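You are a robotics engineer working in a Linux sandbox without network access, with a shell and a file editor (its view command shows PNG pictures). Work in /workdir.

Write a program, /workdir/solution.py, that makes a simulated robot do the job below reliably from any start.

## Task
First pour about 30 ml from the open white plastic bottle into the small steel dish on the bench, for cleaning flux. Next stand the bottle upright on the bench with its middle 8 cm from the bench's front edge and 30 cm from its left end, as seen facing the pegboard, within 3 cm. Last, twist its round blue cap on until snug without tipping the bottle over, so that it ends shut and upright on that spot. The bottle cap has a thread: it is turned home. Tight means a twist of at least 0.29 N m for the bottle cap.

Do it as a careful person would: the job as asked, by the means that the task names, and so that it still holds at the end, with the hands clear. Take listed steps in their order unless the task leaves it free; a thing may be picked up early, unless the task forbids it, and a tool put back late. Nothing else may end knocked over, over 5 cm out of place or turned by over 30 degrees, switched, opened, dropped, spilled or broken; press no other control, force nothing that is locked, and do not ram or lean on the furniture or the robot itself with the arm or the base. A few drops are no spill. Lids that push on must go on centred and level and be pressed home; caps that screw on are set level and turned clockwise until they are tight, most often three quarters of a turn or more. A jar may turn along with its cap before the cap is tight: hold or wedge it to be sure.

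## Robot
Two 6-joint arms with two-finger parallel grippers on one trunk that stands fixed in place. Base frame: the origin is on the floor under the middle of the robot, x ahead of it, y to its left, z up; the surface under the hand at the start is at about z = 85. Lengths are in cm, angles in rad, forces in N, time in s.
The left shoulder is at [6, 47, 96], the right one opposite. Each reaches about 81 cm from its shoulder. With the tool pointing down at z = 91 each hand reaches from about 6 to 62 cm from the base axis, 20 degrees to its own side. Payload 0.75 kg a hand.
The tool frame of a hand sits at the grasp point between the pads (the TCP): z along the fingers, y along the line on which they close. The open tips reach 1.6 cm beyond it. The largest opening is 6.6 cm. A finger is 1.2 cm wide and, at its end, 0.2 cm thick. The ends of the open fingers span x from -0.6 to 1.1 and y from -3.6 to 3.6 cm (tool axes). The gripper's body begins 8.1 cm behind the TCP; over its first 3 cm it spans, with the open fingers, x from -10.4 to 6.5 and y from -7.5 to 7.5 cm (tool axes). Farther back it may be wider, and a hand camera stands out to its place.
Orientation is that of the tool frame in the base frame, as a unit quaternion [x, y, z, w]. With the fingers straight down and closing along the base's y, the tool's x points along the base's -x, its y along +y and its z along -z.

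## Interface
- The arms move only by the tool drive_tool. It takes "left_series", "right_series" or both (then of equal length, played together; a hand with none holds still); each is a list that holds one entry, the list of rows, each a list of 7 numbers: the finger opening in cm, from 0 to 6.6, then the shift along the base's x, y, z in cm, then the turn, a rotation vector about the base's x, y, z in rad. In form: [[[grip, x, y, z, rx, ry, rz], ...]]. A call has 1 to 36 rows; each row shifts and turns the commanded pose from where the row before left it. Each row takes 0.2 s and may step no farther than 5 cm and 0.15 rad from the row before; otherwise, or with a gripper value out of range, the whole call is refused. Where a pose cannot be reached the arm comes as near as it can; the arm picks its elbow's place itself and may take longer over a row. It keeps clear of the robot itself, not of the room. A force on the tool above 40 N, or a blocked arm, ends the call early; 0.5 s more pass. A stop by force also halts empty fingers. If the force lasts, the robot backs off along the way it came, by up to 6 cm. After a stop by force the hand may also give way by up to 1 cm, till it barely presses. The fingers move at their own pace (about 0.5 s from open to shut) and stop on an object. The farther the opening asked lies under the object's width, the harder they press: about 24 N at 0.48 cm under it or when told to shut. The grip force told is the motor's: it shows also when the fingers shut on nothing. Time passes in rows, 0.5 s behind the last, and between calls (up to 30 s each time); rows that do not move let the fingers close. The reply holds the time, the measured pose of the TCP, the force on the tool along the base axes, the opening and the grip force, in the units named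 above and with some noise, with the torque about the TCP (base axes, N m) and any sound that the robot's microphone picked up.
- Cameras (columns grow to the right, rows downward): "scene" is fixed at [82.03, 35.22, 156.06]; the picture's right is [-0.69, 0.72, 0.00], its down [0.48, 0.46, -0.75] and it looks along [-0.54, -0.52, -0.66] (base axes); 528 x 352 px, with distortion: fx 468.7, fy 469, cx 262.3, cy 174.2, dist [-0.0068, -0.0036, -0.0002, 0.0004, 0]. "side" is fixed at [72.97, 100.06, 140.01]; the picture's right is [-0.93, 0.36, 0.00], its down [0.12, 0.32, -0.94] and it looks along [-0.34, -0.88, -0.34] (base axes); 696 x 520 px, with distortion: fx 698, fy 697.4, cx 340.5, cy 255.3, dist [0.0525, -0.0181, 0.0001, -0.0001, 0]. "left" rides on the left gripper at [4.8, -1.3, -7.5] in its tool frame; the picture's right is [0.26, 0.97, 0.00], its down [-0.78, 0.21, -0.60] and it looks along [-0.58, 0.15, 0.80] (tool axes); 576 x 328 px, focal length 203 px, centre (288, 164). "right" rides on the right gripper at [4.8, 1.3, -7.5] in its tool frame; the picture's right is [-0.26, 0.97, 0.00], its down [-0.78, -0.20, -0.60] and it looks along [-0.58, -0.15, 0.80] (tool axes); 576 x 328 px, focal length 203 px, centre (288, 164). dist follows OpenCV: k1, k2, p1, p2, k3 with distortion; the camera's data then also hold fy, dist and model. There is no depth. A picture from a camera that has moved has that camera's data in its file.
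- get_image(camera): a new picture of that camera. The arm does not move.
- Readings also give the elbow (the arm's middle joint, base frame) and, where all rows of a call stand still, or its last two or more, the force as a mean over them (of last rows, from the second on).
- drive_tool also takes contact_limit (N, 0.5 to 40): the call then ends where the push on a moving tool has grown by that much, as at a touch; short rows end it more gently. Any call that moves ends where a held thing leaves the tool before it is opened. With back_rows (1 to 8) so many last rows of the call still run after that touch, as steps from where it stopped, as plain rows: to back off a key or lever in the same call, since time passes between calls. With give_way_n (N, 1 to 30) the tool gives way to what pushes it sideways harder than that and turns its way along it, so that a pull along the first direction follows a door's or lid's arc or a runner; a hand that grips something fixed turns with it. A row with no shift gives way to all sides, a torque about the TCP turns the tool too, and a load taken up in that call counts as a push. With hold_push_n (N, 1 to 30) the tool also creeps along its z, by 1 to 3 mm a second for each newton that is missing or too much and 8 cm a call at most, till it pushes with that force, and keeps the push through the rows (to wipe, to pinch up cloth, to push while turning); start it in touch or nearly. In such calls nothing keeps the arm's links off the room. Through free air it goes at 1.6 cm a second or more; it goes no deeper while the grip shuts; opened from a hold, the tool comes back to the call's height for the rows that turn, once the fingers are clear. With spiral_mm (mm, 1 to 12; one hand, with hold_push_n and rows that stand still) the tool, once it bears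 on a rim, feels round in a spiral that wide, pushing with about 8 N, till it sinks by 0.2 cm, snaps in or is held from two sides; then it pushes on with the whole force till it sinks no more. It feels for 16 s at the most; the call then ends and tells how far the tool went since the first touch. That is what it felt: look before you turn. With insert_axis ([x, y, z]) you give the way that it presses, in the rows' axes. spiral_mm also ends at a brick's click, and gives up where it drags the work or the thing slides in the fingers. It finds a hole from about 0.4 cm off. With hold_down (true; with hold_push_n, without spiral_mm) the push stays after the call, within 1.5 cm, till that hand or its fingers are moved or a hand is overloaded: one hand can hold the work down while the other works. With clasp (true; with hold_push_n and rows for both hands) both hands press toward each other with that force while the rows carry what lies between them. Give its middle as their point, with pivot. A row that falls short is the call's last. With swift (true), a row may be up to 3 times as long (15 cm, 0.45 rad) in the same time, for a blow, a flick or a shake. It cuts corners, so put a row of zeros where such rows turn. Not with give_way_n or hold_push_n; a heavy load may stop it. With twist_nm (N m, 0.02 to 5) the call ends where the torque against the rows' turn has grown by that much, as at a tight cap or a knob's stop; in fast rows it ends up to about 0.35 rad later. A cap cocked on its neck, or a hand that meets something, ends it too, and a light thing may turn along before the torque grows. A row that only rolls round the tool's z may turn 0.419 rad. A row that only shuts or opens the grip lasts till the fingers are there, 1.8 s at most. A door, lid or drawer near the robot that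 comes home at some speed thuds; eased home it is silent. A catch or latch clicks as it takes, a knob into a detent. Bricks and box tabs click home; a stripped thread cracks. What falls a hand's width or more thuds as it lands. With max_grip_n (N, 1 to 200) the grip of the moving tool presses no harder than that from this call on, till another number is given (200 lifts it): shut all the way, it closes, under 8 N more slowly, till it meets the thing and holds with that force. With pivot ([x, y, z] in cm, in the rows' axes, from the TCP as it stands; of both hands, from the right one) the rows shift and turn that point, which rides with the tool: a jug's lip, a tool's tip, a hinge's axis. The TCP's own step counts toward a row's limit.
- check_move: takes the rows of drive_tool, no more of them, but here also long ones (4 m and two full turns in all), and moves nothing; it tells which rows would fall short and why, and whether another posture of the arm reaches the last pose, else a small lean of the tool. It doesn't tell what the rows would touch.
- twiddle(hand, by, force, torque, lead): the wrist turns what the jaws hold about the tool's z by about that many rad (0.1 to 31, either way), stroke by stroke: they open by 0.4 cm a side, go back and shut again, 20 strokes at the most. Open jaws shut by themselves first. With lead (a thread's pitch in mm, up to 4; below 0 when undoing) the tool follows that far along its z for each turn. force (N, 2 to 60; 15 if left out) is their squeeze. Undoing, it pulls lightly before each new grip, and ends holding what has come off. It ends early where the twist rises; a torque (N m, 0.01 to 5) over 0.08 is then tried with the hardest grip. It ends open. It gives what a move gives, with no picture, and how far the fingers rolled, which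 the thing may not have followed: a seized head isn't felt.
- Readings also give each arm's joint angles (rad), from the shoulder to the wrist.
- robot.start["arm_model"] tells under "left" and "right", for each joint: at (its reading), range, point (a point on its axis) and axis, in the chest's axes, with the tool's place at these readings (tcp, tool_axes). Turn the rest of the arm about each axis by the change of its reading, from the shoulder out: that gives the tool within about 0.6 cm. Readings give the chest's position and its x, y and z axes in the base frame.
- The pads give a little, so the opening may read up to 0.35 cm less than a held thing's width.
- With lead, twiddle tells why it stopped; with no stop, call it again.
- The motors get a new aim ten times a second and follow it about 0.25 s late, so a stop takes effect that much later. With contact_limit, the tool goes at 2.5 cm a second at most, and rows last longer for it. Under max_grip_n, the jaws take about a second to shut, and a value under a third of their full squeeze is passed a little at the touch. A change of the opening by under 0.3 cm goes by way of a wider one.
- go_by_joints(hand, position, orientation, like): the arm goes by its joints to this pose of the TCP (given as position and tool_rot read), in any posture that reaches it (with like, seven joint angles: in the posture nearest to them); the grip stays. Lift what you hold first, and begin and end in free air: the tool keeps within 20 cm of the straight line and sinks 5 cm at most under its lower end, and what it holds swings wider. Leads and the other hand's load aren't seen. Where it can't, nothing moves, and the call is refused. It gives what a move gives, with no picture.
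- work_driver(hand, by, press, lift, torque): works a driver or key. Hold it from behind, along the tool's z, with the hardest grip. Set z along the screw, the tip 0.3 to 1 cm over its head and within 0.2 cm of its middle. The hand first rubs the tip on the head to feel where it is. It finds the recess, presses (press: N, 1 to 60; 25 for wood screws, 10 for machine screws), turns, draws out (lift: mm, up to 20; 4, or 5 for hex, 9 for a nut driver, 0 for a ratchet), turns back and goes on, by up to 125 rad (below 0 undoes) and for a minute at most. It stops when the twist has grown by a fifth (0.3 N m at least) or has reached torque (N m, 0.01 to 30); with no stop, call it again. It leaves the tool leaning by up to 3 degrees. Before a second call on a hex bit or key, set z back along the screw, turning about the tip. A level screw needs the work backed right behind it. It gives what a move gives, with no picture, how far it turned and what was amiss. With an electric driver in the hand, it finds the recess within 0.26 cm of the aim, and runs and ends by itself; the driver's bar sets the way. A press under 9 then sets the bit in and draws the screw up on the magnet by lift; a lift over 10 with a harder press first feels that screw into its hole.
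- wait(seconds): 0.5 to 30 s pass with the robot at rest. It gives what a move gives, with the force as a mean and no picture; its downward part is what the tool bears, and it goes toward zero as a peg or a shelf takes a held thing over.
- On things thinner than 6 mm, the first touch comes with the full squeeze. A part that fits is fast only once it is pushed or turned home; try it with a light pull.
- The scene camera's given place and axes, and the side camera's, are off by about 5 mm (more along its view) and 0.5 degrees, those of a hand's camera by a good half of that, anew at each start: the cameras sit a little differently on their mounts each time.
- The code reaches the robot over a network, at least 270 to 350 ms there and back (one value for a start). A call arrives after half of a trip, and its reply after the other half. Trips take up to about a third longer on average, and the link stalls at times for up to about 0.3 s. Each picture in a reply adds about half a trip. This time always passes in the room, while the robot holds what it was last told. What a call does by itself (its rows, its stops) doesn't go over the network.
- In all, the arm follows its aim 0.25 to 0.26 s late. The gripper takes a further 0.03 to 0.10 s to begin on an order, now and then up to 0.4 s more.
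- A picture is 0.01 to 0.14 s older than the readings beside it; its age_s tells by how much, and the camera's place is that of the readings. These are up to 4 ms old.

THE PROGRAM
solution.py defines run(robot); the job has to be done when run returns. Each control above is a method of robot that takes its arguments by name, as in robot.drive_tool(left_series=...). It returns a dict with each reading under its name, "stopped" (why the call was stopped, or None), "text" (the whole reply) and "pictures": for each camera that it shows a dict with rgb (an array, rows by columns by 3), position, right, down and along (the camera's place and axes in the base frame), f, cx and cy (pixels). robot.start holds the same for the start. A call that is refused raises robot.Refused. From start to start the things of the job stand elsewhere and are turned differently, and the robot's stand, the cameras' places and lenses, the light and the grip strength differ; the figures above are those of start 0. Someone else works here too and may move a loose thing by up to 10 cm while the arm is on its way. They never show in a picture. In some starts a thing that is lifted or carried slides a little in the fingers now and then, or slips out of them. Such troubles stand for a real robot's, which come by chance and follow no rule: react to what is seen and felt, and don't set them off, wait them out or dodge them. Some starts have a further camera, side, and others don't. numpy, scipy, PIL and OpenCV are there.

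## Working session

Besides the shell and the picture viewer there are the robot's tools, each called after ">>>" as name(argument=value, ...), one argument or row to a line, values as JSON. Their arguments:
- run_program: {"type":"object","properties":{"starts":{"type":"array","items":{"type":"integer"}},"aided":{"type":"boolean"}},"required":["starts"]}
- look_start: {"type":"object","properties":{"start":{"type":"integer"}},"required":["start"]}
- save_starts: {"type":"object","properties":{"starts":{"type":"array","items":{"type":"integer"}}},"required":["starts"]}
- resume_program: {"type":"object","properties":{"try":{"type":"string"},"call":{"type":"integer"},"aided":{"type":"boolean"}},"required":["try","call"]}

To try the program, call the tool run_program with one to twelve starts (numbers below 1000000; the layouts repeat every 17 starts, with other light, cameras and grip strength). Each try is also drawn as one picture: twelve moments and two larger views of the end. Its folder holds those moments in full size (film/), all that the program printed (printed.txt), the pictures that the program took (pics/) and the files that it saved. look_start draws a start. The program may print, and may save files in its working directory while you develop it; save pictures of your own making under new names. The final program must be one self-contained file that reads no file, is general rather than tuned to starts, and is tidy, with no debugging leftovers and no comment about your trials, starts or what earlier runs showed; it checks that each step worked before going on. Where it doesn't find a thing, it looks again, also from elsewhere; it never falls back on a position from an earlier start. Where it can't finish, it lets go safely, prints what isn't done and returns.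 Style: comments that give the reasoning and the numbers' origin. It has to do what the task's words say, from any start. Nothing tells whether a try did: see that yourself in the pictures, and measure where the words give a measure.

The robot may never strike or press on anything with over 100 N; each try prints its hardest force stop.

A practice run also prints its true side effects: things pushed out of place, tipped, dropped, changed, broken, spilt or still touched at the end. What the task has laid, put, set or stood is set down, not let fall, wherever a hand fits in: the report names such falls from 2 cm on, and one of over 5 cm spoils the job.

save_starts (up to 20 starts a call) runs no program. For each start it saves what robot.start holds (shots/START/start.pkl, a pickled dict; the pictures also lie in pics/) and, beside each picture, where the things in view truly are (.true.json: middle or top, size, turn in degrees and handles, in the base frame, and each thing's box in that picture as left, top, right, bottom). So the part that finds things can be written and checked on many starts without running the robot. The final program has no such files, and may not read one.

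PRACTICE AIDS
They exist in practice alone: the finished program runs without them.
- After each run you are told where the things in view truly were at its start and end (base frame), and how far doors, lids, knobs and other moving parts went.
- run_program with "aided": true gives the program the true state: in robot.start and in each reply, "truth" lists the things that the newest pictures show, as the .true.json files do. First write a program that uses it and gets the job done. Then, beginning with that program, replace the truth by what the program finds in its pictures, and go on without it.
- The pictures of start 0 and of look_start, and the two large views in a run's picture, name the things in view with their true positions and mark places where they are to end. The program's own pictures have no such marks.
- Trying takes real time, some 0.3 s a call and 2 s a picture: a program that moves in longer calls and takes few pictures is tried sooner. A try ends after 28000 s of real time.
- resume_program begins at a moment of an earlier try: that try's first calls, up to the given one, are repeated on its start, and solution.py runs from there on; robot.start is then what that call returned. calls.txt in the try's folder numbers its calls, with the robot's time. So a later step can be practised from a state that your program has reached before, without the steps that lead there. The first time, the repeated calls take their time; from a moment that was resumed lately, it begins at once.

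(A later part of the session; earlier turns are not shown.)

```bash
                self.travel(arm, *pose)
                views[arm.side] = arm.view()
        return {name: View(self.picture(name)) for name in self.fixed} | views

    def candidates(self, shape, views):
        """Where a thing may stand, those places first on which several views agree."""
        finds = [[find for find in shape.search(view, *WORKPLACE) if find.match > 0.6 * shape.sure] for view in views.values()]
        ranked = []
        for find in sum(finds, []):        # the fixed cameras come first, and give the better place
            if all(apart(find.foot, foot) > 5 for _, foot in ranked):
                votes = [max([0] + [other.match for other in some if apart(other.foot, find.foot) < 5]) for some in finds]
                ranked.append((np.linalg.norm(votes), np.r_[find.foot[:2], BENCH_Z]))
        ranked.sort(key=lambda entry: -entry[0])
        self.note(' candidates', shape.name, *[np.r_[foot[:2], votes] for votes, foot in ranked[:3]], self.tell(shape))  # DEV
        return [foot for votes, foot in ranked[:3] if votes > shape.sure]

    def spot_by(self, view):
        """The bottle's spot by the bench's edges in one view, in which the things must not pass for an edge."""
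        feet, screens = [], []
        for shape, place in self.places.items():
            seen = shape.find(view, place, 4.5)
            feet.append(seen.foot if seen else place)
            screens += list(shape.balls(feet[-1], margin=1.2 if seen else 3))
        view.screens = screens
        if not view.hand:
            view.screens += [ball + [0, 0, 0, 1] for arm in (self.left, self.right) for ball in arm.body(arm.here)]
        return spot_in(view, np.array(feet))

    def survey(self):
        """Find the three things and the bottle's spot, looking from further places while one is missing."""
        for lookouts in LOOKOUTS:
            missing = [shape for shape in (BOTTLE, DISH, CAP) if shape not in self.places]
            if not missing and self.spot is not None:
                return
            views = self.look_round(lookouts)
            for shape in missing:
                self.places.update({shape: foot for foot in self.candidates(shape, views)[:1]})
            for name, view in views.items():
                if self.places and name not in self.spots and (name in self.fixed or self.spot is None):
                    spot = self.spot_by(view)
                    self.note(' edges', name, spot)  # DEV
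                    if spot is not None and name in self.fixed:
                        self.spots[name] = spot
                    if self.spot is None:
                        self.spot = spot

    def guesses(self, shape):
        if shape in self.places:
            yield self.places.pop(shape)
        for lookouts in LOOKOUTS:
            yield from self.candidates(shape, self.look_round(lookouts))

    def locate(self, shape, look):
        """Find a thing close up, as someone may have moved it. `look` brings a camera to a guess."""
        for guess in self.guesses(shape):
            for _ in range(3):
                self.places[shape] = guess
                try:
                    seen = look(guess)
                finally:
                    del self.places[shape]
                self.note(' locate', shape.name, guess, *(seen or ()), self.tell(shape))  # DEV
                if seen is None:
                    break
                moved, guess = apart(seen.foot, guess), np.r_[seen.foot[:2], BENCH_Z]
                if moved < 4:
                    self.places[shape] = guess
                    return seen
        raise Trouble(f"the {shape.name} is not to be found")

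    def way_to_spot(self):
        """The shift from the standing bottle to its spot, if a fixed camera shows the bottle.

        Such a camera may be off by 3 cm, but it is off alike for the bottle and for the edges.
        """
        for name, spot in self.spots.items():
            view = View(self.picture(name))
            seen = BOTTLE.find(view, self.places[BOTTLE], 4.5)
            self.note(' spot', name, seen and seen.foot, seen and seen.match, spot, 'arm', self.places[BOTTLE], self.tell(BOTTLE))  # DEV
            if seen:
                return spot - view.at_height(seen.foot, BENCH_Z)
        return None

    # ------------------------------------------------------------ lifting and setting down

    def lift(self, arm, height):
        """Raise the held thing's foot by `height`, looking at each step whether it comes along."""
        floor, slid = arm.carried.foot[2], 0.0
        for step in (1.0, 1.0, 1.3, 1.8, 1.8, 1.8):
            missing = floor + height - arm.carried.foot[2]
            if missing > 0.5:
                arm.rise(min(step, missing), step=1)
                before = arm.held
                arm.check_hold(ignore=0.15)
                slid += np.linalg.norm(arm.held.foot - before.foot + (arm.held.axis - before.axis) * arm.shape.height / 2)
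                if slid > 0.7:
                    raise Trouble(f"the {arm.shape.name} slides in the {arm.side} hand")

    def set_down(self, arm, foot, rot):
        """Stand the held thing on the bench at `foot`, and open the hand."""
        arm.settle(*arm.carrying(foot + UP * 1.2, UP, rot), within=0.25)
        if not arm.sink(3):
            raise Trouble(f"the {arm.shape.name} does not come to rest on the bench")
        arm.rest()
        stood = arm.carried.foot
        self.note(' down', stood, arm.carried.axis[:2] / DEG, self.tell(arm.shape))  # DEV
        return stood

    # ------------------------------------------------------------ the bottle

    def way_to_bottle(self, foot, hold):
        """The left hand's poses on its way to the bottle: a look from above, then three ever nearer."""
        pitch, height = hold
        obstacles = self.in_the_way(self.left, but=BOTTLE)

        def way(azimuth):
            ahead = heading(azimuth)
            return [(foot + UP * 18 - ahead * 9, aim(azimuth, 50 * DEG))] + [
                (foot + UP * (height + up) - ahead * back, aim(azimuth, pitch)) for back, up in ((8, 3.5), (4.5, 0.7), (0, 0))]

        def merit(azimuth):
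            poses = way(azimuth)
            ease = self.left.ease(poses + [(poses[-1][0] + UP * 7, poses[-1][1])])
            return 8 * min(ease, 0.35) + 2 * min(self.left.room(poses, obstacles), 2.5) - abs(azimuth + 20 * DEG)

        azimuth = max(np.arange(-120, 41, 5) * DEG, key=merit)
        if merit(azimuth) == -np.inf:
            raise Trouble("the bottle is out of the left hand's reach")
        self.note('  way', azimuth / DEG, self.left.ease(way(azimuth)), self.left.room(way(azimuth), obstacles))  # DEV
        return azimuth, way(azimuth)

    def grasp_bottle(self, hold):
        left = self.left

        def look(guess):
            self.travel(left, *self.way_to_bottle(guess, hold)[1][0])
            return BOTTLE.find(left.view(), guess, 13)

        def see_again():
            again = BOTTLE.find(left.view(), seen.foot, 2)
            self.note(' near', left.pose[0], again and (again.foot, again.axis[:2] / DEG, again.match), self.tell(BOTTLE))  # DEV
            if again is None:
                raise Trouble("the bottle is no longer before the left hand")
            return again

        left.grip = OPEN
        self.park(self.right)
        seen = self.locate(BOTTLE, look)
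        to_spot = self.way_to_spot()
        way = self.way_to_bottle(seen.foot, hold)[1]
        (far, near, at), rot = [place - seen.foot for place, _ in way[1:]], way[-1][1]
        self.travel(left, seen.foot + far, rot)
        seen = left.level(see_again())
        left.settle(seen.foot + near, rot, within=0.15)
        seen = left.level(see_again())
        left.line(seen.foot + at, rot, step=1)
        seen = see_again()
        if abs((seen.foot - left.pose[0]) @ rot[:, 1]) > 0.2:      # or one pad would push it over
            left.settle(seen.foot + at, rot, within=0.15)
        self.places[BOTTLE], self.pitch = seen.foot, hold[0]
        left.take(BOTTLE, seen.foot)
        # The bottle is now midway between the pads. If it looks otherwise, the camera is off by that.
        off = (left.held.foot + left.held.axis * hold[1]) * [0, 1, 0]
        left.mount, left.held = left.mount - off, left.held._replace(foot=left.held.foot - off)
        self.places[BOTTLE] = left.carried.foot
        if to_spot is not None:
            self.spot = self.places[BOTTLE] + to_spot

    def take_bottle(self):
        """Pick the bottle up till its foot is well over the dish."""
        self.grasp_bottle(CARRY)
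        self.stands = False
        self.lift(self.left, 5.5)

    def stand_bottle(self, place):
        left = self.left
        foot = np.r_[place[:2], self.places[BOTTLE][2]]
        rot = aim(self.way_to_bottle(foot, CARRY)[0], self.pitch)
        self.travel(left, *left.carrying(foot + UP * 5.5, UP, rot))
        left.check_hold()
        self.places[BOTTLE] = self.set_down(left, foot, rot)
        self.release_bottle()

    def release_bottle(self):
        """Open the left hand, see that the bottle stays standing, and draw back."""
        left = self.left
        left.jaws(OPEN)
        seen = BOTTLE.find(left.view(), self.places[BOTTLE], 2)
        self.withdraw_left()
        if seen is None:
            raise Trouble("the bottle does not stand where it was put")
        self.places[BOTTLE] = seen.foot

    def withdraw_left(self):
        place, rot = self.left.pose
        for back, up in ((8, 3.5), (6, 6), (3, 9)):
            pose = place - back * unit(rot[:, 2] * [1, 1, 0]) + UP * up, rot
            if self.left.ease([pose]) > 0:
                self.left.line(*pose, step=1.5)
                break
        self.park(self.left)

    # ------------------------------------------------------------ pouring

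    def pouring(self, dish, azimuth, tilt, above=0.0):
        """The left hand's pose with the bottle tilted towards `azimuth` and its lip over the dish."""
        ahead = heading(azimuth)
        axis, under = UP * np.cos(tilt) + ahead * np.sin(tilt), ahead * np.cos(tilt) - UP * np.sin(tilt)
        # The lip is 3.2 cm over the rim, which the shoulder then clears by 1.4 cm; while the bottle is
        # steeper, it is as high as keeps the foot 3 cm over the bench. The stream arcs forward a little.
        height = max(6.5, 3 + 12.5 * axis[2] - 1.5 * under[2]) + above
        lip = dish + UP * height - 0.8 * ahead
        foot = lip - BOTTLE.height * axis - BODY[-1][0] * under
        return self.left.carrying(foot, axis, aim(azimuth, self.pitch + tilt))

    def way_to_pour(self, dish):
        """The direction in which to pour, and the pose from which the right camera watches from the side."""
        left, right = self.left, self.right

        def poses(azimuth):
            return [self.pouring(dish, azimuth, tilt * DEG, above) for tilt, above in ((30, 3), (65, 2.5), (72, 0), (93, 0))]

        def watching(azimuth, pitch, distance):
            # From 39 degrees up, the near rim leaves the far wall's foot free, and the neck its lower half.
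            # The hand turns 10 degrees aside, so that the bottle shows between its fingers.
            rot = aim(azimuth + 10 * DEG, pitch)
            return dish + UP * 1.5 - distance * aim(azimuth, 39 * DEG)[:, 2] - rot @ right.camera, rot

        def merit(option):
            azimuth, pitch, distance = option
            pose = watching(*option)
            return (20 * min(right.ease([pose]), 0.15) + 3 * min(right.room([pose], taken), 3.5) - distance / 3
                    - 5 * pitch - 2 * abs(azimuth - along - np.pi / 2))

        radial = left.azimuth_to(dish)
        along = max(radial + np.arange(-60, 61, 5) * DEG, key=lambda a: 5 * min(left.ease(poses(a)), 0.2) - abs(a - radial))
        taken = np.vstack([left.body(left.reach(*pose)) for pose in poses(along)])
        best = max(product(right.azimuth_to(dish) + np.arange(-45, 31, 15) * DEG, np.arange(50, 76, 6) * DEG,
                           (23, 26, 29, 33)), key=merit)
        self.note(' pour plan', radial / DEG, along / DEG, left.ease(poses(along)), best[0] / DEG, best[1] / DEG, best[2], right.room([watching(*best)], taken))  # DEV
        if merit(best) == -np.inf:
            raise Trouble("the dish is out of reach")
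        return along, watching(*best)

    def watch(self, dish):
        """A new view of the dish, which only the arm's creep has shifted in the picture."""
        view = self.right.view()
        seen = DISH_RIM.pull(view, dish.foot, dish.axis, shift=0.1, lean=0.1 * DEG, reach=0.3)
        if seen.match < DISH_RIM.sure:
            raise Trouble("the dish is no longer under the bottle")
        return view, seen

    def aim_lip(self, dish, azimuth):
        """Where the dish stands by the left arm's readings, which differ from the right's by up to 3 cm.

        The right camera sees both the dish and the bottle, tilted too little to pour.
        """
        left = self.left
        target = np.r_[dish.foot[:2], self.places[BOTTLE][2]]
        for above in (2.5, 1.0):
            left.line(*self.pouring(target, azimuth, 64 * DEG, above), step=1.5, step_turn=0.06)
            left.rest()
            left.check_hold(ignore=0.3)
            (view, dish), carried = self.watch(dish), left.carried
            shifts = [dish.foot - target + np.array(step) for step in product((-2, -1, 0, 1, 2), (-2, -1, 0, 1, 2), (-0.7, 0.7))]
            seen = max((BOTTLE.pull(view, carried.foot + shift, carried.axis) for shift in shifts), key=lambda s: s.match)
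            seen = BOTTLE.fit(view, seen.foot, seen.axis)
            self.note(' lip', dish.foot, dish.match, carried.foot + BOTTLE.height * carried.axis, seen.foot + BOTTLE.height * seen.axis, seen.match, np.arccos(seen.axis @ dish.axis) / DEG, np.arccos(carried.axis[2]) / DEG, self.tell(BOTTLE), self.tell(DISH))  # DEV
            if seen.match < 0.8 * BOTTLE.sure:
                raise Trouble("the bottle cannot be made out over the dish")
            target = dish.foot + carried.foot - seen.foot + BOTTLE.height * (carried.axis - seen.axis)
        return target

    def trickle(self, dish, target, azimuth):
        """Tilt on by small steps, till the level in the dish shows that it is enough."""
        left, tilt, already = self.left, 71 * DEG, self.poured
        view, dish = self.watch(dish)
        first = level_in(view, dish)
        try:
            while self.poured < POUR_ML - 2:       # that much still runs before the stream is cut
                if tilt > 93 * DEG:
                    raise Trouble("no liquid is seen to rise in the dish")
                left.line(*self.pouring(target, azimuth, tilt), step=1, step_turn=0.03)
                left.rest()
                left.check_hold(ignore=0.5)
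                view, dish = self.watch(dish)
                self.poured = already + volume(first, level_in(view, dish))
                self.note(' tilt', tilt / DEG, np.arccos(left.carried.axis[2]) / DEG, first, self.poured, dish.match, self.tell(BOTTLE))  # DEV
                tilt += np.clip(0.5 * (POUR_ML - self.poured) / ML_PER_RAD, 0.25 * DEG, 1.4 * DEG)
        finally:
            if left.held:
                left.line(*self.pouring(target, azimuth, 60 * DEG, 1), step=1.5)       # briskly, to cut the stream off
        self.call("wait", seconds=1.5)
        self.poured = already + volume(first, level_in(*self.watch(dish)))
        self.note(' poured', self.poured)  # DEV

    def pour(self):
        left, right = self.left, self.right
        azimuth = None

        def look(guess):
            nonlocal azimuth
            self.park(right)
            azimuth, watching = self.way_to_pour(guess)
            self.travel(left, *self.pouring(guess, azimuth, 30 * DEG, 3))
            self.travel(right, *watching)
            right.rest()
            left.check_hold(ignore=0.3)
            return DISH_NEAR.find(right.view(), guess, 13)

        self.tag = 'grasp'  # DEV
        self.take_bottle()
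        self.tag = 'dish'  # DEV
        dish = self.locate(DISH, look)
        target = self.aim_lip(dish, azimuth)
        self.tag = 'pour'  # DEV
        self.trickle(dish, target, azimuth)
        self.park(right)
        left.line(*self.pouring(target, azimuth, 30 * DEG, 3), step=1.5, step_turn=0.06)
        self.places[DISH] = np.r_[target[:2], BENCH_Z]
        if self.poured < ENOUGH_ML:
            raise Trouble(f"the dish holds only {self.poured:.0f} ml")

    # ------------------------------------------------------------ standing it on its spot

    def stand(self, within):
        """See to it that the bottle stands free, at most `within` cm from its spot."""
        self.tag = 'stand'  # DEV
        if self.spot is None:
            raise Trouble("the bench's edges are not to be found")
        for _ in range(3):
            if self.left.held:
                self.stand_bottle(self.spot)
            if BOTTLE in self.places:
                to_spot = self.way_to_spot()
                if to_spot is not None:
                    self.spot = self.places[BOTTLE] + to_spot
                self.note(' stood', self.places[BOTTLE], self.spot, self.tell(BOTTLE))  # DEV
                self.stands = apart(self.places[BOTTLE], self.spot) < within
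                if self.stands:
                    return
            self.take_bottle()
        raise Trouble("the bottle does not come to stand on its spot")

    # ------------------------------------------------------------ the cap

    def see_cap(self, shape, foot, within):
        """The cap from close above, standing near `foot`."""
        view = self.right.view()
        guesses = [foot + np.array(step) * within for step in product((-0.5, 0, 0.5), (-0.5, 0, 0.5), (0,))]
        seen = max((CAP_TOP.pull(view, guess, UP, reach=0.6) for guess in guesses), key=lambda s: s.match)
        seen = shape.fit(view, seen.foot + (seen.axis - UP) * CAP.height, UP, lean=3 * DEG, reach=0.3)
        self.note(' cap', self.right.pose[0], seen.foot, seen.axis[:2] / DEG, seen.match, self.tell(CAP))  # DEV
        if seen.match < shape.sure:
            raise Trouble("the cap is no longer under the right hand")
        return seen

    def grip_cap(self, shape, foot, rot, above):
        """Come down to `above` cm over the cap's top, and shut on it with its middle on the wrist's axis."""
        right = self.right
        for height, within in ((2, 0.3), (above, 0.1)):
            right.settle(foot + UP * (CAP.height + height), rot, within)
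            seen = self.see_cap(shape, foot, 0.6)
            if angle_between(seen.axis, UP) > 10 * DEG:
                raise Trouble("the cap does not lie level")
            if shape is CAP_NEAR:
                seen = right.level(seen)
            foot = seen.foot + (seen.axis - UP) * CAP.height
        if apart(foot, right.pose[0]) > 0.13:
            right.settle(foot + UP * (CAP.height + above), rot, 0.08)
        right.take(shape, foot)

    def pick_cap(self):
        right = self.right

        def look(guess):
            self.travel(right, guess + UP * 20 - 2 * heading(right.azimuth_to(guess)), right.down(guess, -0.8))
            view = right.view()
            seen = CAP.find(view, guess, 13)
            seen = seen and CAP_TOP.fit(view, seen.foot, UP, reach=0.3)
            return seen if seen and seen.match > 0.8 * CAP_TOP.sure else None

        def room(roll):
            return right.room([(foot + UP * 1.9, right.down(foot, roll))], self.in_the_way(right, but=CAP))

        right.grip = CAP_OPEN
        self.park(self.left)
        seen = self.locate(CAP, look)
        foot = seen.foot + (seen.axis - UP) * CAP.height
        roll = max(np.arange(WOUND_BACK, WOUND_UP, 0.2), key=lambda roll: 3 * min(room(roll), 2) - roll / 2)
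        self.note(' pick', roll, room(roll))  # DEV
        sightings = []
        # At 8.5 cm the gripper's body passes over the bottle.
        for next_roll in (roll + (1.7 if roll < 0 else -1.7), roll, None):
            place, rot = right.pose
            sightings.append((place, rot, (foot + UP * CAP.height - place) @ rot))
            if next_roll is not None:
                self.travel(right, foot + UP * 8.5, right.down(foot, next_roll))
                seen = self.see_cap(CAP_TOP, foot, 1.5)
                foot = seen.foot + (seen.axis - UP) * CAP.height
        foot = right.calibrate(sightings) - UP * CAP.height
        self.grip_cap(CAP_NEAR, foot, right.down(foot, roll), 0.3)     # the tips end 0.3 cm over the bench
        self.places[CAP] = right.carried.foot
        self.lift(right, 2)
        right.rise(14)
        right.check_hold()

    def see_neck(self, mouth, within):
        """The bottle under the held cap, and the view."""
        right = self.right
        view = right.view()
        right.check_hold(view=view, lean=1.5 * DEG)
        view.screens = list(CAP.balls(*right.carried[:2], margin=-0.1))
        seen = NECK.fit(view, mouth - UP * BOTTLE.height, UP, reach=0.4) if within < 1 else NECK.find(view, mouth, within)
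        if seen is None or seen.match < NECK.sure:
            raise Trouble("the bottle's neck is not to be seen under the cap")
        self.note(' mouth', seen.foot + seen.axis * BOTTLE.height, seen.axis[:2] / DEG, seen.match, 'cap', right.carried.foot, self.tell(CAP), self.tell(BOTTLE))  # DEV
        return seen, view

    def seat_cap(self):
        """Lower the cap onto the neck by sight, till it sinks to the thread.

        It has under a mm of play, about as much as the joints scatter. So it often meets the rim
        first, and would be cocked if it were pushed about there. It is lifted and aimed anew.
        """
        right = self.right
        mouth = self.left.carried.foot + UP * BOTTLE.height
        rot = right.down(mouth, WOUND_BACK)
        self.travel(right, *right.carrying(mouth + UP * 8, UP, rot))
        mouth = right.level(self.see_neck(mouth, 4)[0]).foot + UP * BOTTLE.height
        right.settle(*right.carrying(mouth + UP * 2, UP, rot), within=0.2)
        seen, view = self.see_neck(mouth, 0.5)
        mouth = right.level(seen).foot + UP * BOTTLE.height
        mouth = view.at_height(mouth, mouth[2] - 0.33)     # the white bottle looks that much nearer than it is
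        drifts = [np.zeros(3)]
        for _ in range(20):
            if angle_between(right.held.axis, -UP) > 10 * DEG:
                raise Trouble("the cap has turned in the fingers")
            aimed = mouth - np.mean(drifts, axis=0)
            right.settle(*right.carrying(aimed + UP * 0.5, UP, rot), within=0.06)
            right.sink(2.2)
            self.note(' touch', mouth - right.carried.foot, self.tell(CAP), self.tell(BOTTLE))  # DEV
            if mouth[2] - right.carried.foot[2] > 0.55:    # on the rim it is 0 deep, on the thread 0.9 cm
                seen = CAP_TOP.fit(right.view(), *right.carried[:2])
                self.note(' in', seen.axis[:2] / DEG, seen.match)  # DEV
                if angle_between(seen.axis, UP) < 8 * DEG:
                    self.mouth, self.cap_on = mouth, True
                    del self.places[CAP]
                    return
                right.rise(3, step=1)
                right.check_hold()
                continue
            # At the touch the mouth's height is known, and with it the distance along the line of sight.
            seen, view = self.see_neck(mouth, 0.5)
            mouth = view.at_height(seen.foot + seen.axis * BOTTLE.height, right.carried.foot[2])
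            drifts.append((right.carried.foot - aimed) * [1, 1, 0])
            self.note(' rim', (right.carried.foot - mouth) @ right.pose[1], 'dz', (seen.foot + seen.axis * BOTTLE.height - mouth)[2], 'drift', drifts[-1])  # DEV
            right.rise(0.9, step=0.6)
        raise Trouble("the cap does not go onto the neck")

    def leave_cap(self, pushing):
        """Open the right hand and raise it. A push that is still on would sink the open hand by a cm,
        so it is taken off in the same row; the thread then holds the cap down."""
        right = self.right
        right.grip, right.held = CAP_OPEN, None
        right.drive([np.r_[UP * 1.8 * pushing, 0, 0, 0], np.zeros(6), np.zeros(6)])
        right.rise(3, step=1.5)

    def twist(self):
        """The torque against turning the cap on."""
        return -float(self.right.reading("wrist_torque") @ self.right.lean.T @ self.right.pose[1][:, 2])

    def snug(self):
        """Turn on by small steps while the twist rises, and tell whether the cap is tight.

        The reading holds up to 0.1 N m of the wrist's own friction. Far beyond that margin the cap
        would climb out of the fingers.
        """
        twists = []
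        while len(twists) < 5 or (len(twists) < 20 and twists[-1] > 0.17):
            self.right.roll(0.017)
            twists.append(self.twist())
            self.note(' snug', self.right.joints[5], twists[-1], self.right.opening, self.tell(CAP))  # DEV
            if twists[-1] > TIGHT_NM + 0.15 or sum(twist > TIGHT_NM + 0.08 for twist in twists) > 3:
                return True
        return False

    def stroke(self):
        """Turn the cap on till it is tight or the wrist is wound up."""
        right = self.right
        for _ in range(12):
            left_over = WOUND_UP - 0.3 - right.joints[5]
            if left_over < 0.2:
                break
            # Slowly, since at the end the twist rises by 0.5 N m in 0.1 rad.
            stopped = right.roll(min(left_over, 1.75), step=0.05, hold_push_n=3, twist_nm=0.2)
            self.note(' roll', stopped, right.joints[5], self.twist(), right.pose[0], right.opening, self.tell(CAP), self.tell(BOTTLE))  # DEV
            if (stopped or self.twist() > 0.2) and self.snug():
                return True
        return False

    def tighten(self):
        right = self.right
        foot = self.mouth - UP * 0.9
        for _ in range(4):
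            # A fresh grip puts the cap on the wrist's axis, so that turning does not drag the bottle.
            rot = right.down(foot, WOUND_BACK)
            self.travel(right, foot + UP * 4.5, rot)
            self.grip_cap(CAP_TOP, foot, rot, 0.1)
            tight = self.stroke()
            foot = right.carried.foot
            self.leave_cap(pushing=True)
            if tight:
                seen = self.see_cap(CAP_TOP, foot, 0.6)
                self.note(' shut', self.mouth - seen.foot, self.tell(CAP), self.tell(BOTTLE))  # DEV
                if angle_between(seen.axis, UP) > 10 * DEG or self.mouth[2] - seen.foot[2] < 0.7:
                    raise Trouble("the cap is stuck without being home")
                self.tight = True
                return
        raise Trouble("the cap does not get tight")

    def close(self):
        self.tag = 'cap'  # DEV
        if not self.cap_on:
            self.pick_cap()
        self.tag = 'steady'  # DEV
        self.grasp_bottle(STEADY)
        if apart(self.places[BOTTLE], self.spot) > 2:
            raise Trouble("the bottle has left its spot")
        self.left.rest()
        self.tag = 'seat'  # DEV
        if self.cap_on:
            self.find_cap_on_neck()
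        else:
            self.seat_cap()
            self.leave_cap(pushing=False)
        self.tag = 'turn'  # DEV
        self.tighten()
        self.tag = 'end'  # DEV
        self.park(self.right)
        self.release_bottle()

    def find_cap_on_neck(self):
        right = self.right
        foot = self.left.carried.foot + UP * (BOTTLE.height - 0.9)
        right.grip = CAP_OPEN
        self.travel(right, foot + UP * 9, right.down(foot, WOUND_BACK))
        try:
            seen = self.see_cap(CAP_TOP, foot, 2.5)
        except Trouble:
            self.cap_on = False
            raise
        self.mouth = seen.foot + (seen.axis - UP) * CAP.height + UP * 0.9

    # ------------------------------------------------------------ starting afresh

    def free_right(self):
        right = self.right
        if right.held and not self.cap_on:
            foot = self.places[CAP]
            if right.carried.foot[2] > foot[2] + 0.4:
                rot = right.pose[1]
                if apart(right.carried.foot, foot) > 2:
                    right.rise(4)
                    rot = right.down(foot, self.cap_roll)
                    self.travel(right, *right.carrying(foot + UP * 14, UP, rot))
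                self.places[CAP] = self.set_down(right, foot, rot)
        if right.grip < CAP_OPEN:
            right.jaws(CAP_OPEN)
        if right.pose[1][2, 2] < -0.95 and right.pose[0][2] < 104:
            right.rise(107 - right.pose[0][2])
        self.park(right)

    def free_left(self):
        left = self.left
        if left.held and left.carried.foot[2] > self.places[BOTTLE][2] + 0.5:
            foot = self.places[BOTTLE]
            if apart(left.carried.foot, foot) > 2:
                self.stand_bottle(foot)
                return
            self.places[BOTTLE] = self.set_down(left, foot, left.pose[1])
        if left.grip < OPEN:
            left.jaws(OPEN)
        if left.pose[0][2] < 102:
            self.withdraw_left()
        self.park(left)

    def let_go(self):
        """Set down what the hands hold, open them and take them out of the way."""
        self.tag = 'letgo'  # DEV
        for free in (self.free_right, self.free_left):
            for _ in range(2):
                try:
                    free()
                    break
                except (Trouble, self.robot.Refused) as trouble:
                    print("While letting go:", trouble)
                    self.note('LETGO', trouble)  # DEV

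    def work(self):
        """Do whatever is still to be done."""
        if self.poured < ENOUGH_ML:
            self.survey()
            self.pour()
        if not self.tight:
            self.stand(within=1.3)
            self.close()
        self.stand(within=2.2)


def run(robot):
    job = Job(robot)
    for _ in range(7):
        try:
            job.work()
            print(f"Done: about {job.poured:.0f} ml are poured, the bottle stands on its spot, and its cap is tight.")
            return
        except (Trouble, robot.Refused) as trouble:
            print("Starting afresh:", trouble)
            job.note('TROUBLE', trouble, job.tell(BOTTLE), job.tell(CAP), job.tell(DISH))  # DEV
            job.let_go()
    undone = {"pouring 30 ml into the dish": job.poured >= ENOUGH_ML, "standing the bottle on its spot": job.stands,
              "twisting the cap tight": job.tight}
    print("Not done:", "; ".join(step for step, done in undone.items() if not done) or "the last check")
E
python3 - <<'E'
p='/workdir/dev/f_job.py'; s=open(p).read()
s=s.replace("""        self.note(' pick', roll, room(roll))  # DEV
""","""        self.note(' pick', roll, room(roll))  # DEV
        self.cap_roll = roll
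""").replace("""        self.mouth = None          # where""","""        self.cap_roll = 0.0        # the roll at which the right hand had room to pick the cap up
        self.mouth = None          # where""")
open(p,'w').write(s)
p='/workdir/dev/z_dev.py'; s=open(p).read()
s=s.replace("*[np.round(v, 2).tolist() if isinstance(v, (np.ndarray, float, np.floating)) else v for v in x]","*[fmt(v) for v in x]")
s=s.replace("class Job(_Job):","def fmt(v):\n    return np.round(v, 2).tolist() if isinstance(v, (np.ndarray, float, np.floating)) else [fmt(w) for w in v] if isinstance(v, tuple) else v\nclass Job(_Job):")
open(p,'w').write(s)
E
./dev.sh && python3 -m pyflakes solution.py 2>/dev/null | head; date
```

```text
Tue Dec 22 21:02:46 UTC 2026
```

>>> run_program(
  starts=[2,3,14],
  aided=true,
)

```text
start 2: the program ran to its end; ended at 361 s after 213 calls; force stops 0; side effects: none; picture: runs/021_start2/film.png
truly, at the start (base frame, cm): alcohol bottle middle [28.4, 8.2, 91.4], turned 166.0 degrees; steel dish middle [40.8, 14.9, 86.6], turned 1.0 degrees; bench left end top [41.0, 5.0, 85.0], turned -90.0 degrees; bottle cap middle [30.0, -15.0, 85.8], turned -90.0 degrees; flux brush middle [49.2, 12.5, 86.0], turned -86.0 degrees; spare memory chip middle [50.2, -11.5, 85.8], turned -95.0 degrees; windowed chip middle [50.3, -17.2, 85.9], turned -92.0 degrees; chip tray middle [52.2, -15.0, 85.4], turned -90.0 degrees; spare memory chip middle [54.2, -11.5, 85.8], turned -86.0 degrees; tester socket lever middle [53.5, -26.0, 90.1], turned to 0.0 degrees (shut 0.0, open 85.0); windowed chip middle [54.1, -17.2, 85.9], turned -87.0 degrees; test key middle [54.2, -32.0, 87.8], slid to -0.0 (shut 0.0, open 0.2); cartridge middle [60.9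, 4.8, 86.0], turned -93.0 degrees; memory chip tester middle [56.8, -29.0, 87.2], turned -90.0 degrees; cartridge middle [60.9, -2.7, 86.0], turned -85.0 degrees; block battery middle [60.2, -21.4, 85.8], turned -6.0 degrees
truly, at the end (base frame, cm): alcohol bottle middle [30.2, -5.5, 91.4], turned 171.0 degrees; steel dish middle [40.8, 14.9, 86.6], turned 1.0 degrees; bench left end top [41.0, 5.0, 85.0], turned -90.0 degrees; bottle cap middle [30.2, -5.5, 97.4], turned 105.0 degrees; tester socket lever middle [53.5, -26.0, 90.1], turned to 0.0 degrees (shut 0.0, open 85.0); test key middle [54.2, -32.0, 87.8], slid to -0.0 (shut 0.0, open 0.2); windowed chip middle [50.3, -17.2, 85.9], turned -92.0 degrees; flux brush middle [49.2, 12.5, 86.0], turned -86.0 degrees; spare memory chip middle [50.2, -11.5, 85.8], turned -95.0 degrees; memory chip tester middle [56.8, -29.0, 87.2], turned -90.0 degrees; chip tray middle [52.2, -15.0, 85.4], turned -90.0 degrees; windowed chip middle [54.1, -17.2, 85.9], turned -87.0 degrees; spare memory chip middle [54.2, -11.5, 85.8], turned -86.0 degrees
truly, parts that move: tester socket lever turns from 0 (shut) to 85 (open) degrees: 0 at the start, 0 to 0 on the way, 0 at the end; test key slides from 0 (shut) to 2 (open) mm: -0 at the start, -0 to -0 on the way, -0 at the end
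Done: about 31 ml are poured, the bottle stands on its spot, and its cap is tight.

start 3: the program ran to its end; ended at 348 s after 204 calls; force stops 0; side effects: none; picture: runs/021_start3/film.png
truly, at the start (base frame, cm): alcohol bottle middle [37.6, 8.4, 91.4], turned 119.0 degrees; steel dish middle [28.8, 20.5, 86.6], turned 87.0 degrees; bench left end top [41.0, 5.0, 85.0], turned -90.0 degrees; bottle cap middle [30.0, -15.0, 85.8], turned -90.0 degrees; flux brush middle [49.2, 11.1, 86.0], turned -86.0 degrees; spare memory chip middle [50.2, -11.5, 85.8], turned -95.0 degrees; windowed chip middle [50.3, -17.2, 85.9], turned -92.0 degrees; chip tray middle [52.2, -15.0, 85.4], turned -90.0 degrees; spare memory chip middle [54.2, -11.5, 85.8], turned -86.0 degrees; windowed chip middle [54.1, -17.2, 85.9], turned -87.0 degrees; tester socket lever middle [53.5, -26.1, 90.1], turned to 0.0 degrees (shut 0.0, open 85.0); cartridge middle [60.9, -2.7, 86.0], turned -85.0 degrees; cartridge middle [60.9, 4.8, 86.0], turned -93.0 degrees; block battery middle [60.1, -21.4, 85.8], turned -6.0 degrees; test key middle [54.2, -32.0, 87.8], slid to -0.0 (shut 0.0, open 0.2); memory chip tester middle [56.7, -29.0, 87.2], turned -90.0 degrees
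truly, at the end (base frame, cm): alcohol bottle middle [30.0, -5.6, 91.4], turned 115.0 degrees; steel dish middle [28.8, 20.5, 86.6], turned 87.0 degrees; bench left end top [41.0, 5.0, 85.0], turned -90.0 degrees; bottle cap middle [30.0, -5.6, 97.4], turned 19.0 degrees; tester socket lever middle [53.5, -26.1, 90.1], turned to 0.0 degrees (shut 0.0, open 85.0); test key middle [54.2, -32.0, 87.8], slid to -0.0 (shut 0.0, open 0.2); windowed chip middle [50.3, -17.2, 85.9], turned -92.0 degrees; spare memory chip middle [50.2, -11.5, 85.8], turned -95.0 degrees; chip tray middle [52.2, -15.0, 85.4], turned -90.0 degrees; memory chip tester middle [56.7, -29.0, 87.2], turned -90.0 degrees; windowed chip middle [54.1, -17.2, 85.9], turned -87.0 degrees; flux brush middle [49.2, 11.1, 86.0], turned -86.0 degrees; spare memory chip middle [54.2, -11.5, 85.8], turned -86.0 degrees; block battery middle [62.0, -28.1, 88.8], turned -90.0 degrees
truly, parts that move: tester socket lever turns from 0 (shut) to 85 (open) degrees: 0 at the start, 0 to 0 on the way, 0 at the end; test key slides from 0 (shut) to 2 (open) mm: -0 at the start, -0 to -0 on the way, -0 at the end; eraser drawer slides from 0 (shut) to 85 (open) mm: 0 at the start, 0 to 0 on the way, 0 at the end; eraser start key slides from 0 (shut) to 2 (open) mm: -0 at the start, -0 to -0 on the way, -0 at the end
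Done: about 37 ml are poured, the bottle stands on its spot, and its cap is tight.

start 14: the program ran to its end; ended at 907 s after 491 calls; force stops 0; side effects: none; picture: runs/021_start14/film.png
truly, at the start (base frame, cm): alcohol bottle middle [40.4, 8.2, 91.4], turned -100.0 degrees; steel dish middle [37.6, 23.3, 86.6], turned -161.0 degrees; bench left end top [41.0, 10.0, 85.0], turned -90.0 degrees; bottle cap middle [30.0, -10.0, 85.8], turned -90.0 degrees; flux brush middle [49.2, 19.0, 86.0], turned -86.0 degrees; spare memory chip middle [50.2, -6.5, 85.8], turned -95.0 degrees; windowed chip middle [50.3, -12.2, 85.9], turned -92.0 degrees; chip tray middle [52.2, -10.0, 85.4], turned -90.0 degrees; tester socket lever middle [53.5, -21.1, 90.1], turned to 0.0 degrees (shut 0.0, open 85.0); spare memory chip middle [54.2, -6.5, 85.8], turned -86.0 degrees; windowed chip middle [54.1, -12.2, 85.9], turned -87.0 degrees; cartridge middle [60.9, 9.8, 86.0], turned -93.0 degrees; test key middle [54.2, -27.0, 87.8], slid to -0.0 (shut 0.0, open 0.2); memory chip tester middle [56.7, -24.0, 87.2], turned -90.0 degrees; block battery middle [60.1, -16.4, 85.8], turned -6.0 degrees; cartridge middle [60.9, 2.3, 86.0], turned -85.0 degrees
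truly, at the end (base frame, cm): alcohol bottle middle [29.4, 0.4, 91.4], turned -97.0 degrees; steel dish middle [37.6, 23.3, 86.6], turned -161.0 degrees; bench left end top [41.0, 10.0, 85.0], turned -90.0 degrees; bottle cap middle [31.1, -11.1, 85.8], turned -99.0 degrees; tester socket lever middle [53.5, -21.1, 90.1], turned to 0.0 degrees (shut 0.0, open 85.0); test key middle [54.2, -27.0, 87.8], slid to -0.0 (shut 0.0, open 0.2); flux brush middle [49.2, 19.0, 86.0], turned -86.0 degrees; windowed chip middle [50.3, -12.2, 85.9], turned -92.0 degrees; memory chip tester middle [56.7, -24.0, 87.2], turned -90.0 degrees; windowed chip middle [54.1, -12.2, 85.9], turned -87.0 degrees; chip tray middle [52.2, -10.0, 85.4], turned -90.0 degrees; spare memory chip middle [50.2, -6.5, 85.8], turned -95.0 degrees
truly, parts that move: tester socket lever turns from 0 (shut) to 85 (open) degrees: 0 at the start, 0 to 0 on the way, 0 at the end; test key slides from 0 (shut) to 2 (open) mm: -0 at the start, -0 to -0 on the way, -0 at the end; eraser start key slides from 0 (shut) to 2 (open) mm: -0 at the start, -0 to -0 on the way, -0 at the end; eraser drawer slides from 0 (shut) to 85 (open) mm: 0 at the start, 0 to 0 on the way, 0 at the end; eraser timer dial turns from 0 (shut) to 270 (open) degrees: 0 at the start, 0 to 0 on the way, 0 at the end
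Starting afresh: the bottle cannot be made out over the dish
Starting afresh: the right arm cannot reach [ 29.4   0.8 108.1]
Starting afresh: the right arm cannot reach [ 29.5   0.8 108. ]
Starting afresh: the right arm cannot reach [ 29.3   0.9 108.2]
Starting afresh: the right arm cannot reach [ 29.6   0.9 108. ]
Starting afresh: the right arm cannot reach [ 29.6   0.9 108.2]
Starting afresh: the right arm cannot reach [ 29.4   1.  108. ]
Not done: twisting the cap tight
```

```bash
cd /workdir; cat > nt.sh <<'E'
#!/bin/sh
# nt.sh run pattern
grep -E "$2" /workdir/runs/$1/notes.txt | sed 's/, /,/g' | cut -c1-${3:-210}
E
chmod +x nt.sh; ./nt.sh 021_start2 "TROUB|travel| tilt|poured|lip|touch| rim| in |roll|snug|shut|stood" 170; echo; ./nt.sh 021_start3 "TROUB|travel| tilt|poured|touch| rim| in |roll|snug|shut" 150 | tail -22; echo; ./nt.sh 021_start14 "TROUB|lip|poured|plan" 230 | head -9
```

```text
59 c28 p13   travel left [35.85,18.15,97.43] 2.5 [2.2,2.5,2.5,2.5,2.5]
80 c38 p17  lip [40.17,15.17,85.37] 0.73 [39.11,16.16,98.08] [39.23,15.7,98.46] 0.36 64.16 64.35 <b [35.3,20.0,95.3] t65 y163> <d [40.8,14.9,86.6] t0 y1>
84 c42 p19  lip [40.17,15.17,85.35] 0.71 [38.96,16.46,96.81] [39.1,16.12,97.14] 0.34 64.17 63.83 <b [35.1,20.2,93.9] t64 y163> <d [40.8,14.9,86.6] t0 y1>
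90 c47 p22  tilt 71.0 71.01 0.42 -0.88 0.72 <b [35.1,20.4,92.5] t71 y172>
94 c51 p24  tilt 72.4 72.79 0.42 -0.88 0.72 <b [35.1,20.4,92.2] t73 y174>
97 c55 p26  tilt 73.8 73.59 0.42 -0.88 0.73 <b [35.1,20.5,92.2] t74 y176>
100 c59 p28  tilt 75.2 75.23 0.42 0.0 0.73 <b [35.1,20.4,91.9] t76 y179>
104 c63 p30  tilt 76.6 76.8 0.42 -0.88 0.73 <b [35.1,20.5,91.8] t77 y-177>
107 c67 p32  tilt 78.0 77.87 0.42 0.88 0.75 <b [35.1,20.5,91.8] t78 y-175>
111 c71 p34  tilt 79.4 79.35 0.42 0.88 0.73 <b [35.0,20.5,91.7] t80 y-171>
114 c75 p36  tilt 80.8 80.78 0.42 6.24 0.68 <b [35.0,20.4,91.5] t81 y-167>
118 c79 p38  tilt 82.2 82.18 0.42 15.48 0.7 <b [35.1,20.5,91.6] t82 y-162>
122 c83 p40  tilt 83.32 83.48 0.42 27.09 0.68 <b [35.0,20.4,91.7] t84 y-158>
125 c87 p42  tilt 83.57 83.24 0.42 26.1 0.71 <b [35.2,20.4,91.8] t83 y-159>
128 c91 p44  tilt 83.88 83.82 0.42 30.08 0.71 <b [35.0,20.5,91.8] t84 y-157>
134 c94 p45  poured 31.08
142 c96 p45   travel left [30.8,-4.44,96.47] 2.5 [1.2,2.5,2.5,2.5,2.5]
168 c111 p47   travel left [23.0,30.0,111.0] 2.5 [2.3,2.5,2.5,2.5,2.5]
175 c114 p48  stood [31.03,-4.55,84.62] [30.83,-4.56,84.62] <b [30.3,-5.5,91.4] t0 y171>
218 c138 p59   travel left [22.58,-2.44,93.85] 2.5 [2.4,2.5,2.5,2.5,2.5]
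262 c161 p65  touch [-0.09,0.03,0.0] <c [30.4,-5.6,98.6] t2 y2> <b [30.3,-5.5,91.4] t0 y171>
262 c162 p66  rim [-0.02,0.14,0.0] dz 0.38 drift [-0.03,-0.06,-0.0]
273 c169 p66  touch [-0.03,-0.12,0.02] <c [30.4,-5.3,98.7] t3 y2> <b [30.3,-5.5,91.4] t0 y171>
273 c170 p67  rim [0.1,-0.12,0.0] dz 0.4 drift [0.08,0.13,0.0]
292 c182 p67  touch [0.18,-0.1,0.98] <c [30.1,-5.4,97.7] t2 y2> <b [30.3,-5.4,91.5] t2 y172>
292 c183 p68  in [2.05,-0.69] 0.69
318 c195 p71  roll False -0.89 0.11 [29.81,-5.26,98.53] 2.61 <c [30.1,-5.3,97.6] t2 y-96> <b [30.2,-5.5,91.4] t1 y171>
326 c196 p71  roll False 0.86 0.11 [29.93,-5.29,98.38] 2.61 <c [30.3,-5.4,97.5] t1 y164> <b [30.3,-5.5,91.4] t1 y171>
332 c197 p71   ! drive_tool stopped in row 21 (right hand): the torque grew by the amount asked; the commanded pose is now the measured one {}
332 c197 p71  roll True 1.85 -0.15 [29.9,-5.32,98.29] 2.58 <c [30.3,-5.5,97.4] t1 y108> <b [30.2,-5.5,91.4] t0 y171>
333 c198 p71  snug 1.85 0.06 2.58 <c [30.3,-5.5,97.4] t1 y107>
334 c199 p71  snug 1.85 0.23 2.58 <c [30.3,-5.5,97.4] t1 y107>
335 c200 p71  snug 1.86 0.38 2.58 <c [30.3,-5.5,97.4] t0 y107>
336 c201 p71  snug 1.88 0.39 2.58 <c [30.3,-5.5,97.4] t1 y106>
337 c202 p71  snug 1.9 0.41 2.58 <c [30.3,-5.5,97.4] t1 y105>
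338 c203 p71  snug 1.91 0.46 2.58 <c [30.3,-5.5,97.4] t0 y104>
342 c206 p72  shut [-0.2,0.18,1.25] <c [30.3,-5.5,97.4] t1 y105> <b [30.2,-5.5,91.4] t1 y171>
352 c210 p73   travel left [23.0,30.0,111.0] 2.5 [2.0,2.5,2.5,2.5,2.5]
360 c213 p74  stood [31.45,-4.34,84.81] [31.37,-4.28,84.81] <b [30.2,-5.5,91.4] t0 y171>

120 c80 p38  tilt 82.2 82.53 0.51 14.73 0.63 <b [23.5,25.6,91.5] t83 y50>
124 c84 p40  tilt 83.38 83.27 0.51 20.51 0.62 <b [23.3,25.6,91.7] t83 y49>
127 c88 p42  tilt 84.12 83.9 0.51 24.44 0.59 <b [23.5,25.5,91.9] t84 y49>
130 c92 p44  tilt 84.55 84.84 0.51 30.46 0.55 <b [23.4,25.5,91.9] t85 y48>
136 c95 p45  poured 36.62
169 c110 p47   travel left [23.0,30.0,111.0] 2.5 [2.2,2.5,2.5,2.5,2.5]
269 c163 p65  touch [-0.03,0.01,0.17] <c [30.1,-5.7,98.4] t2 y-84> <b [30.1,-5.6,91.5] t0 y116>
269 c164 p66  rim [0.08,0.1,0.01] dz 0.54 drift [0.0,0.01,-0.0]
282 c173 p66  touch [-0.04,-0.1,0.75] <c [30.0,-5.6,97.7] t1 y-84> <b [30.1,-5.6,91.4] t0 y116>
282 c174 p67  in [0.58,-1.39] 0.79
306 c186 p70  roll False -0.92 0.08 [30.0,-6.47,99.01] 2.62 <c [30.0,-5.7,97.6] t1 y177> <b [30.0,-5.6,91.4] t1 y115>
314 c187 p70  roll False 0.83 0.09 [30.18,-6.62,98.84] 2.62 <c [30.0,-5.7,97.4] t1 y78> <b [30.0,-5.6,91.4] t1 y115>
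320 c188 p70   ! drive_tool stopped in row 22 (right hand): the torque grew by the amount asked; the commanded pose is now the measured one {}
320 c188 p70  roll True 1.84 -0.02 [30.1,-6.72,98.71] 2.67 <c [30.0,-5.7,97.4] t1 y21> <b [30.0,-5.6,91.4] t1 y115>
321 c189 p70  snug 1.84 0.14 2.67 <c [30.0,-5.7,97.4] t1 y21>
322 c190 p70  snug 1.85 0.36 2.67 <c [30.0,-5.7,97.4] t1 y21>
323 c191 p70  snug 1.86 0.42 2.67 <c [30.0,-5.7,97.4] t1 y20>
324 c192 p70  snug 1.87 0.43 2.67 <c [30.0,-5.7,97.4] t1 y20>
325 c193 p70  snug 1.89 0.43 2.67 <c [30.0,-5.8,97.4] t1 y19>
326 c194 p70  snug 1.91 0.45 2.67 <c [30.0,-5.8,97.4] t1 y18>
329 c197 p71  shut [-0.23,0.06,1.09] <c [30.0,-5.7,97.4] t1 y19> <b [30.0,-5.7,91.4] t1 y115>
340 c201 p72   travel left [23.0,30.0,111.0] 2.5 [1.9,2.5,2.5,2.5,2.5]

65 c31 p13  pour plan -36.73 -36.73 0.28 65.82 50.0 23 3.49
88 c41 p17  lip [36.53,23.42,85.97] 0.65 [35.58,24.04,98.35] [35.82,23.92,99.15] 0.23 60.51 65.37 <b [31.0,27.3,95.0] t62 y-123> <d [37.6,23.3,86.6] t0 y-161>
88 c41 p17 TROUBLE the bottle cannot be made out over the dish <b [31.0,27.3,95.0] t62 y-123> <c [30.0,-10.0,85.8] t0 y-90> <d [37.6,23.3,86.6] t0 y-161>
156 c78 p29  pour plan -37.71 -37.71 0.34 66.55 50.0 23 3.67
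179 c88 p33  lip [36.57,23.35,85.91] 0.7 [35.59,23.97,98.25] [35.91,23.73,98.83] 0.28 62.48 65.32 <b [31.1,27.3,94.9] t63 y-123> <d [37.6,23.3,86.6] t0 y-161>
183 c92 p35  lip [36.57,23.35,85.92] 0.71 [35.26,24.4,97.66] [35.49,23.68,98.32] 0.27 60.89 62.93 <b [30.8,27.6,94.1] t60 y-123> <d [37.6,23.3,86.6] t0 y-161>
234 c152 p65  poured 35.43
335 c206 p83 TROUBLE the right arm cannot reach [ 29.4   0.8 108.1] <b [29.4,0.3,91.4] t0 y-97> <c [23.6,-31.0,110.6] t5 y98> <d [37.6,23.3,86.6] t0 y-161>
442 c260 p99 TROUBLE the right arm cannot reach [ 29.5   0.8 108. ] <b [29.4,0.2,91.4] t0 y-97> <c [23.6,-31.1,110.5] t5 y98> <d [37.6,23.3,86.6] t0 y-161>
```

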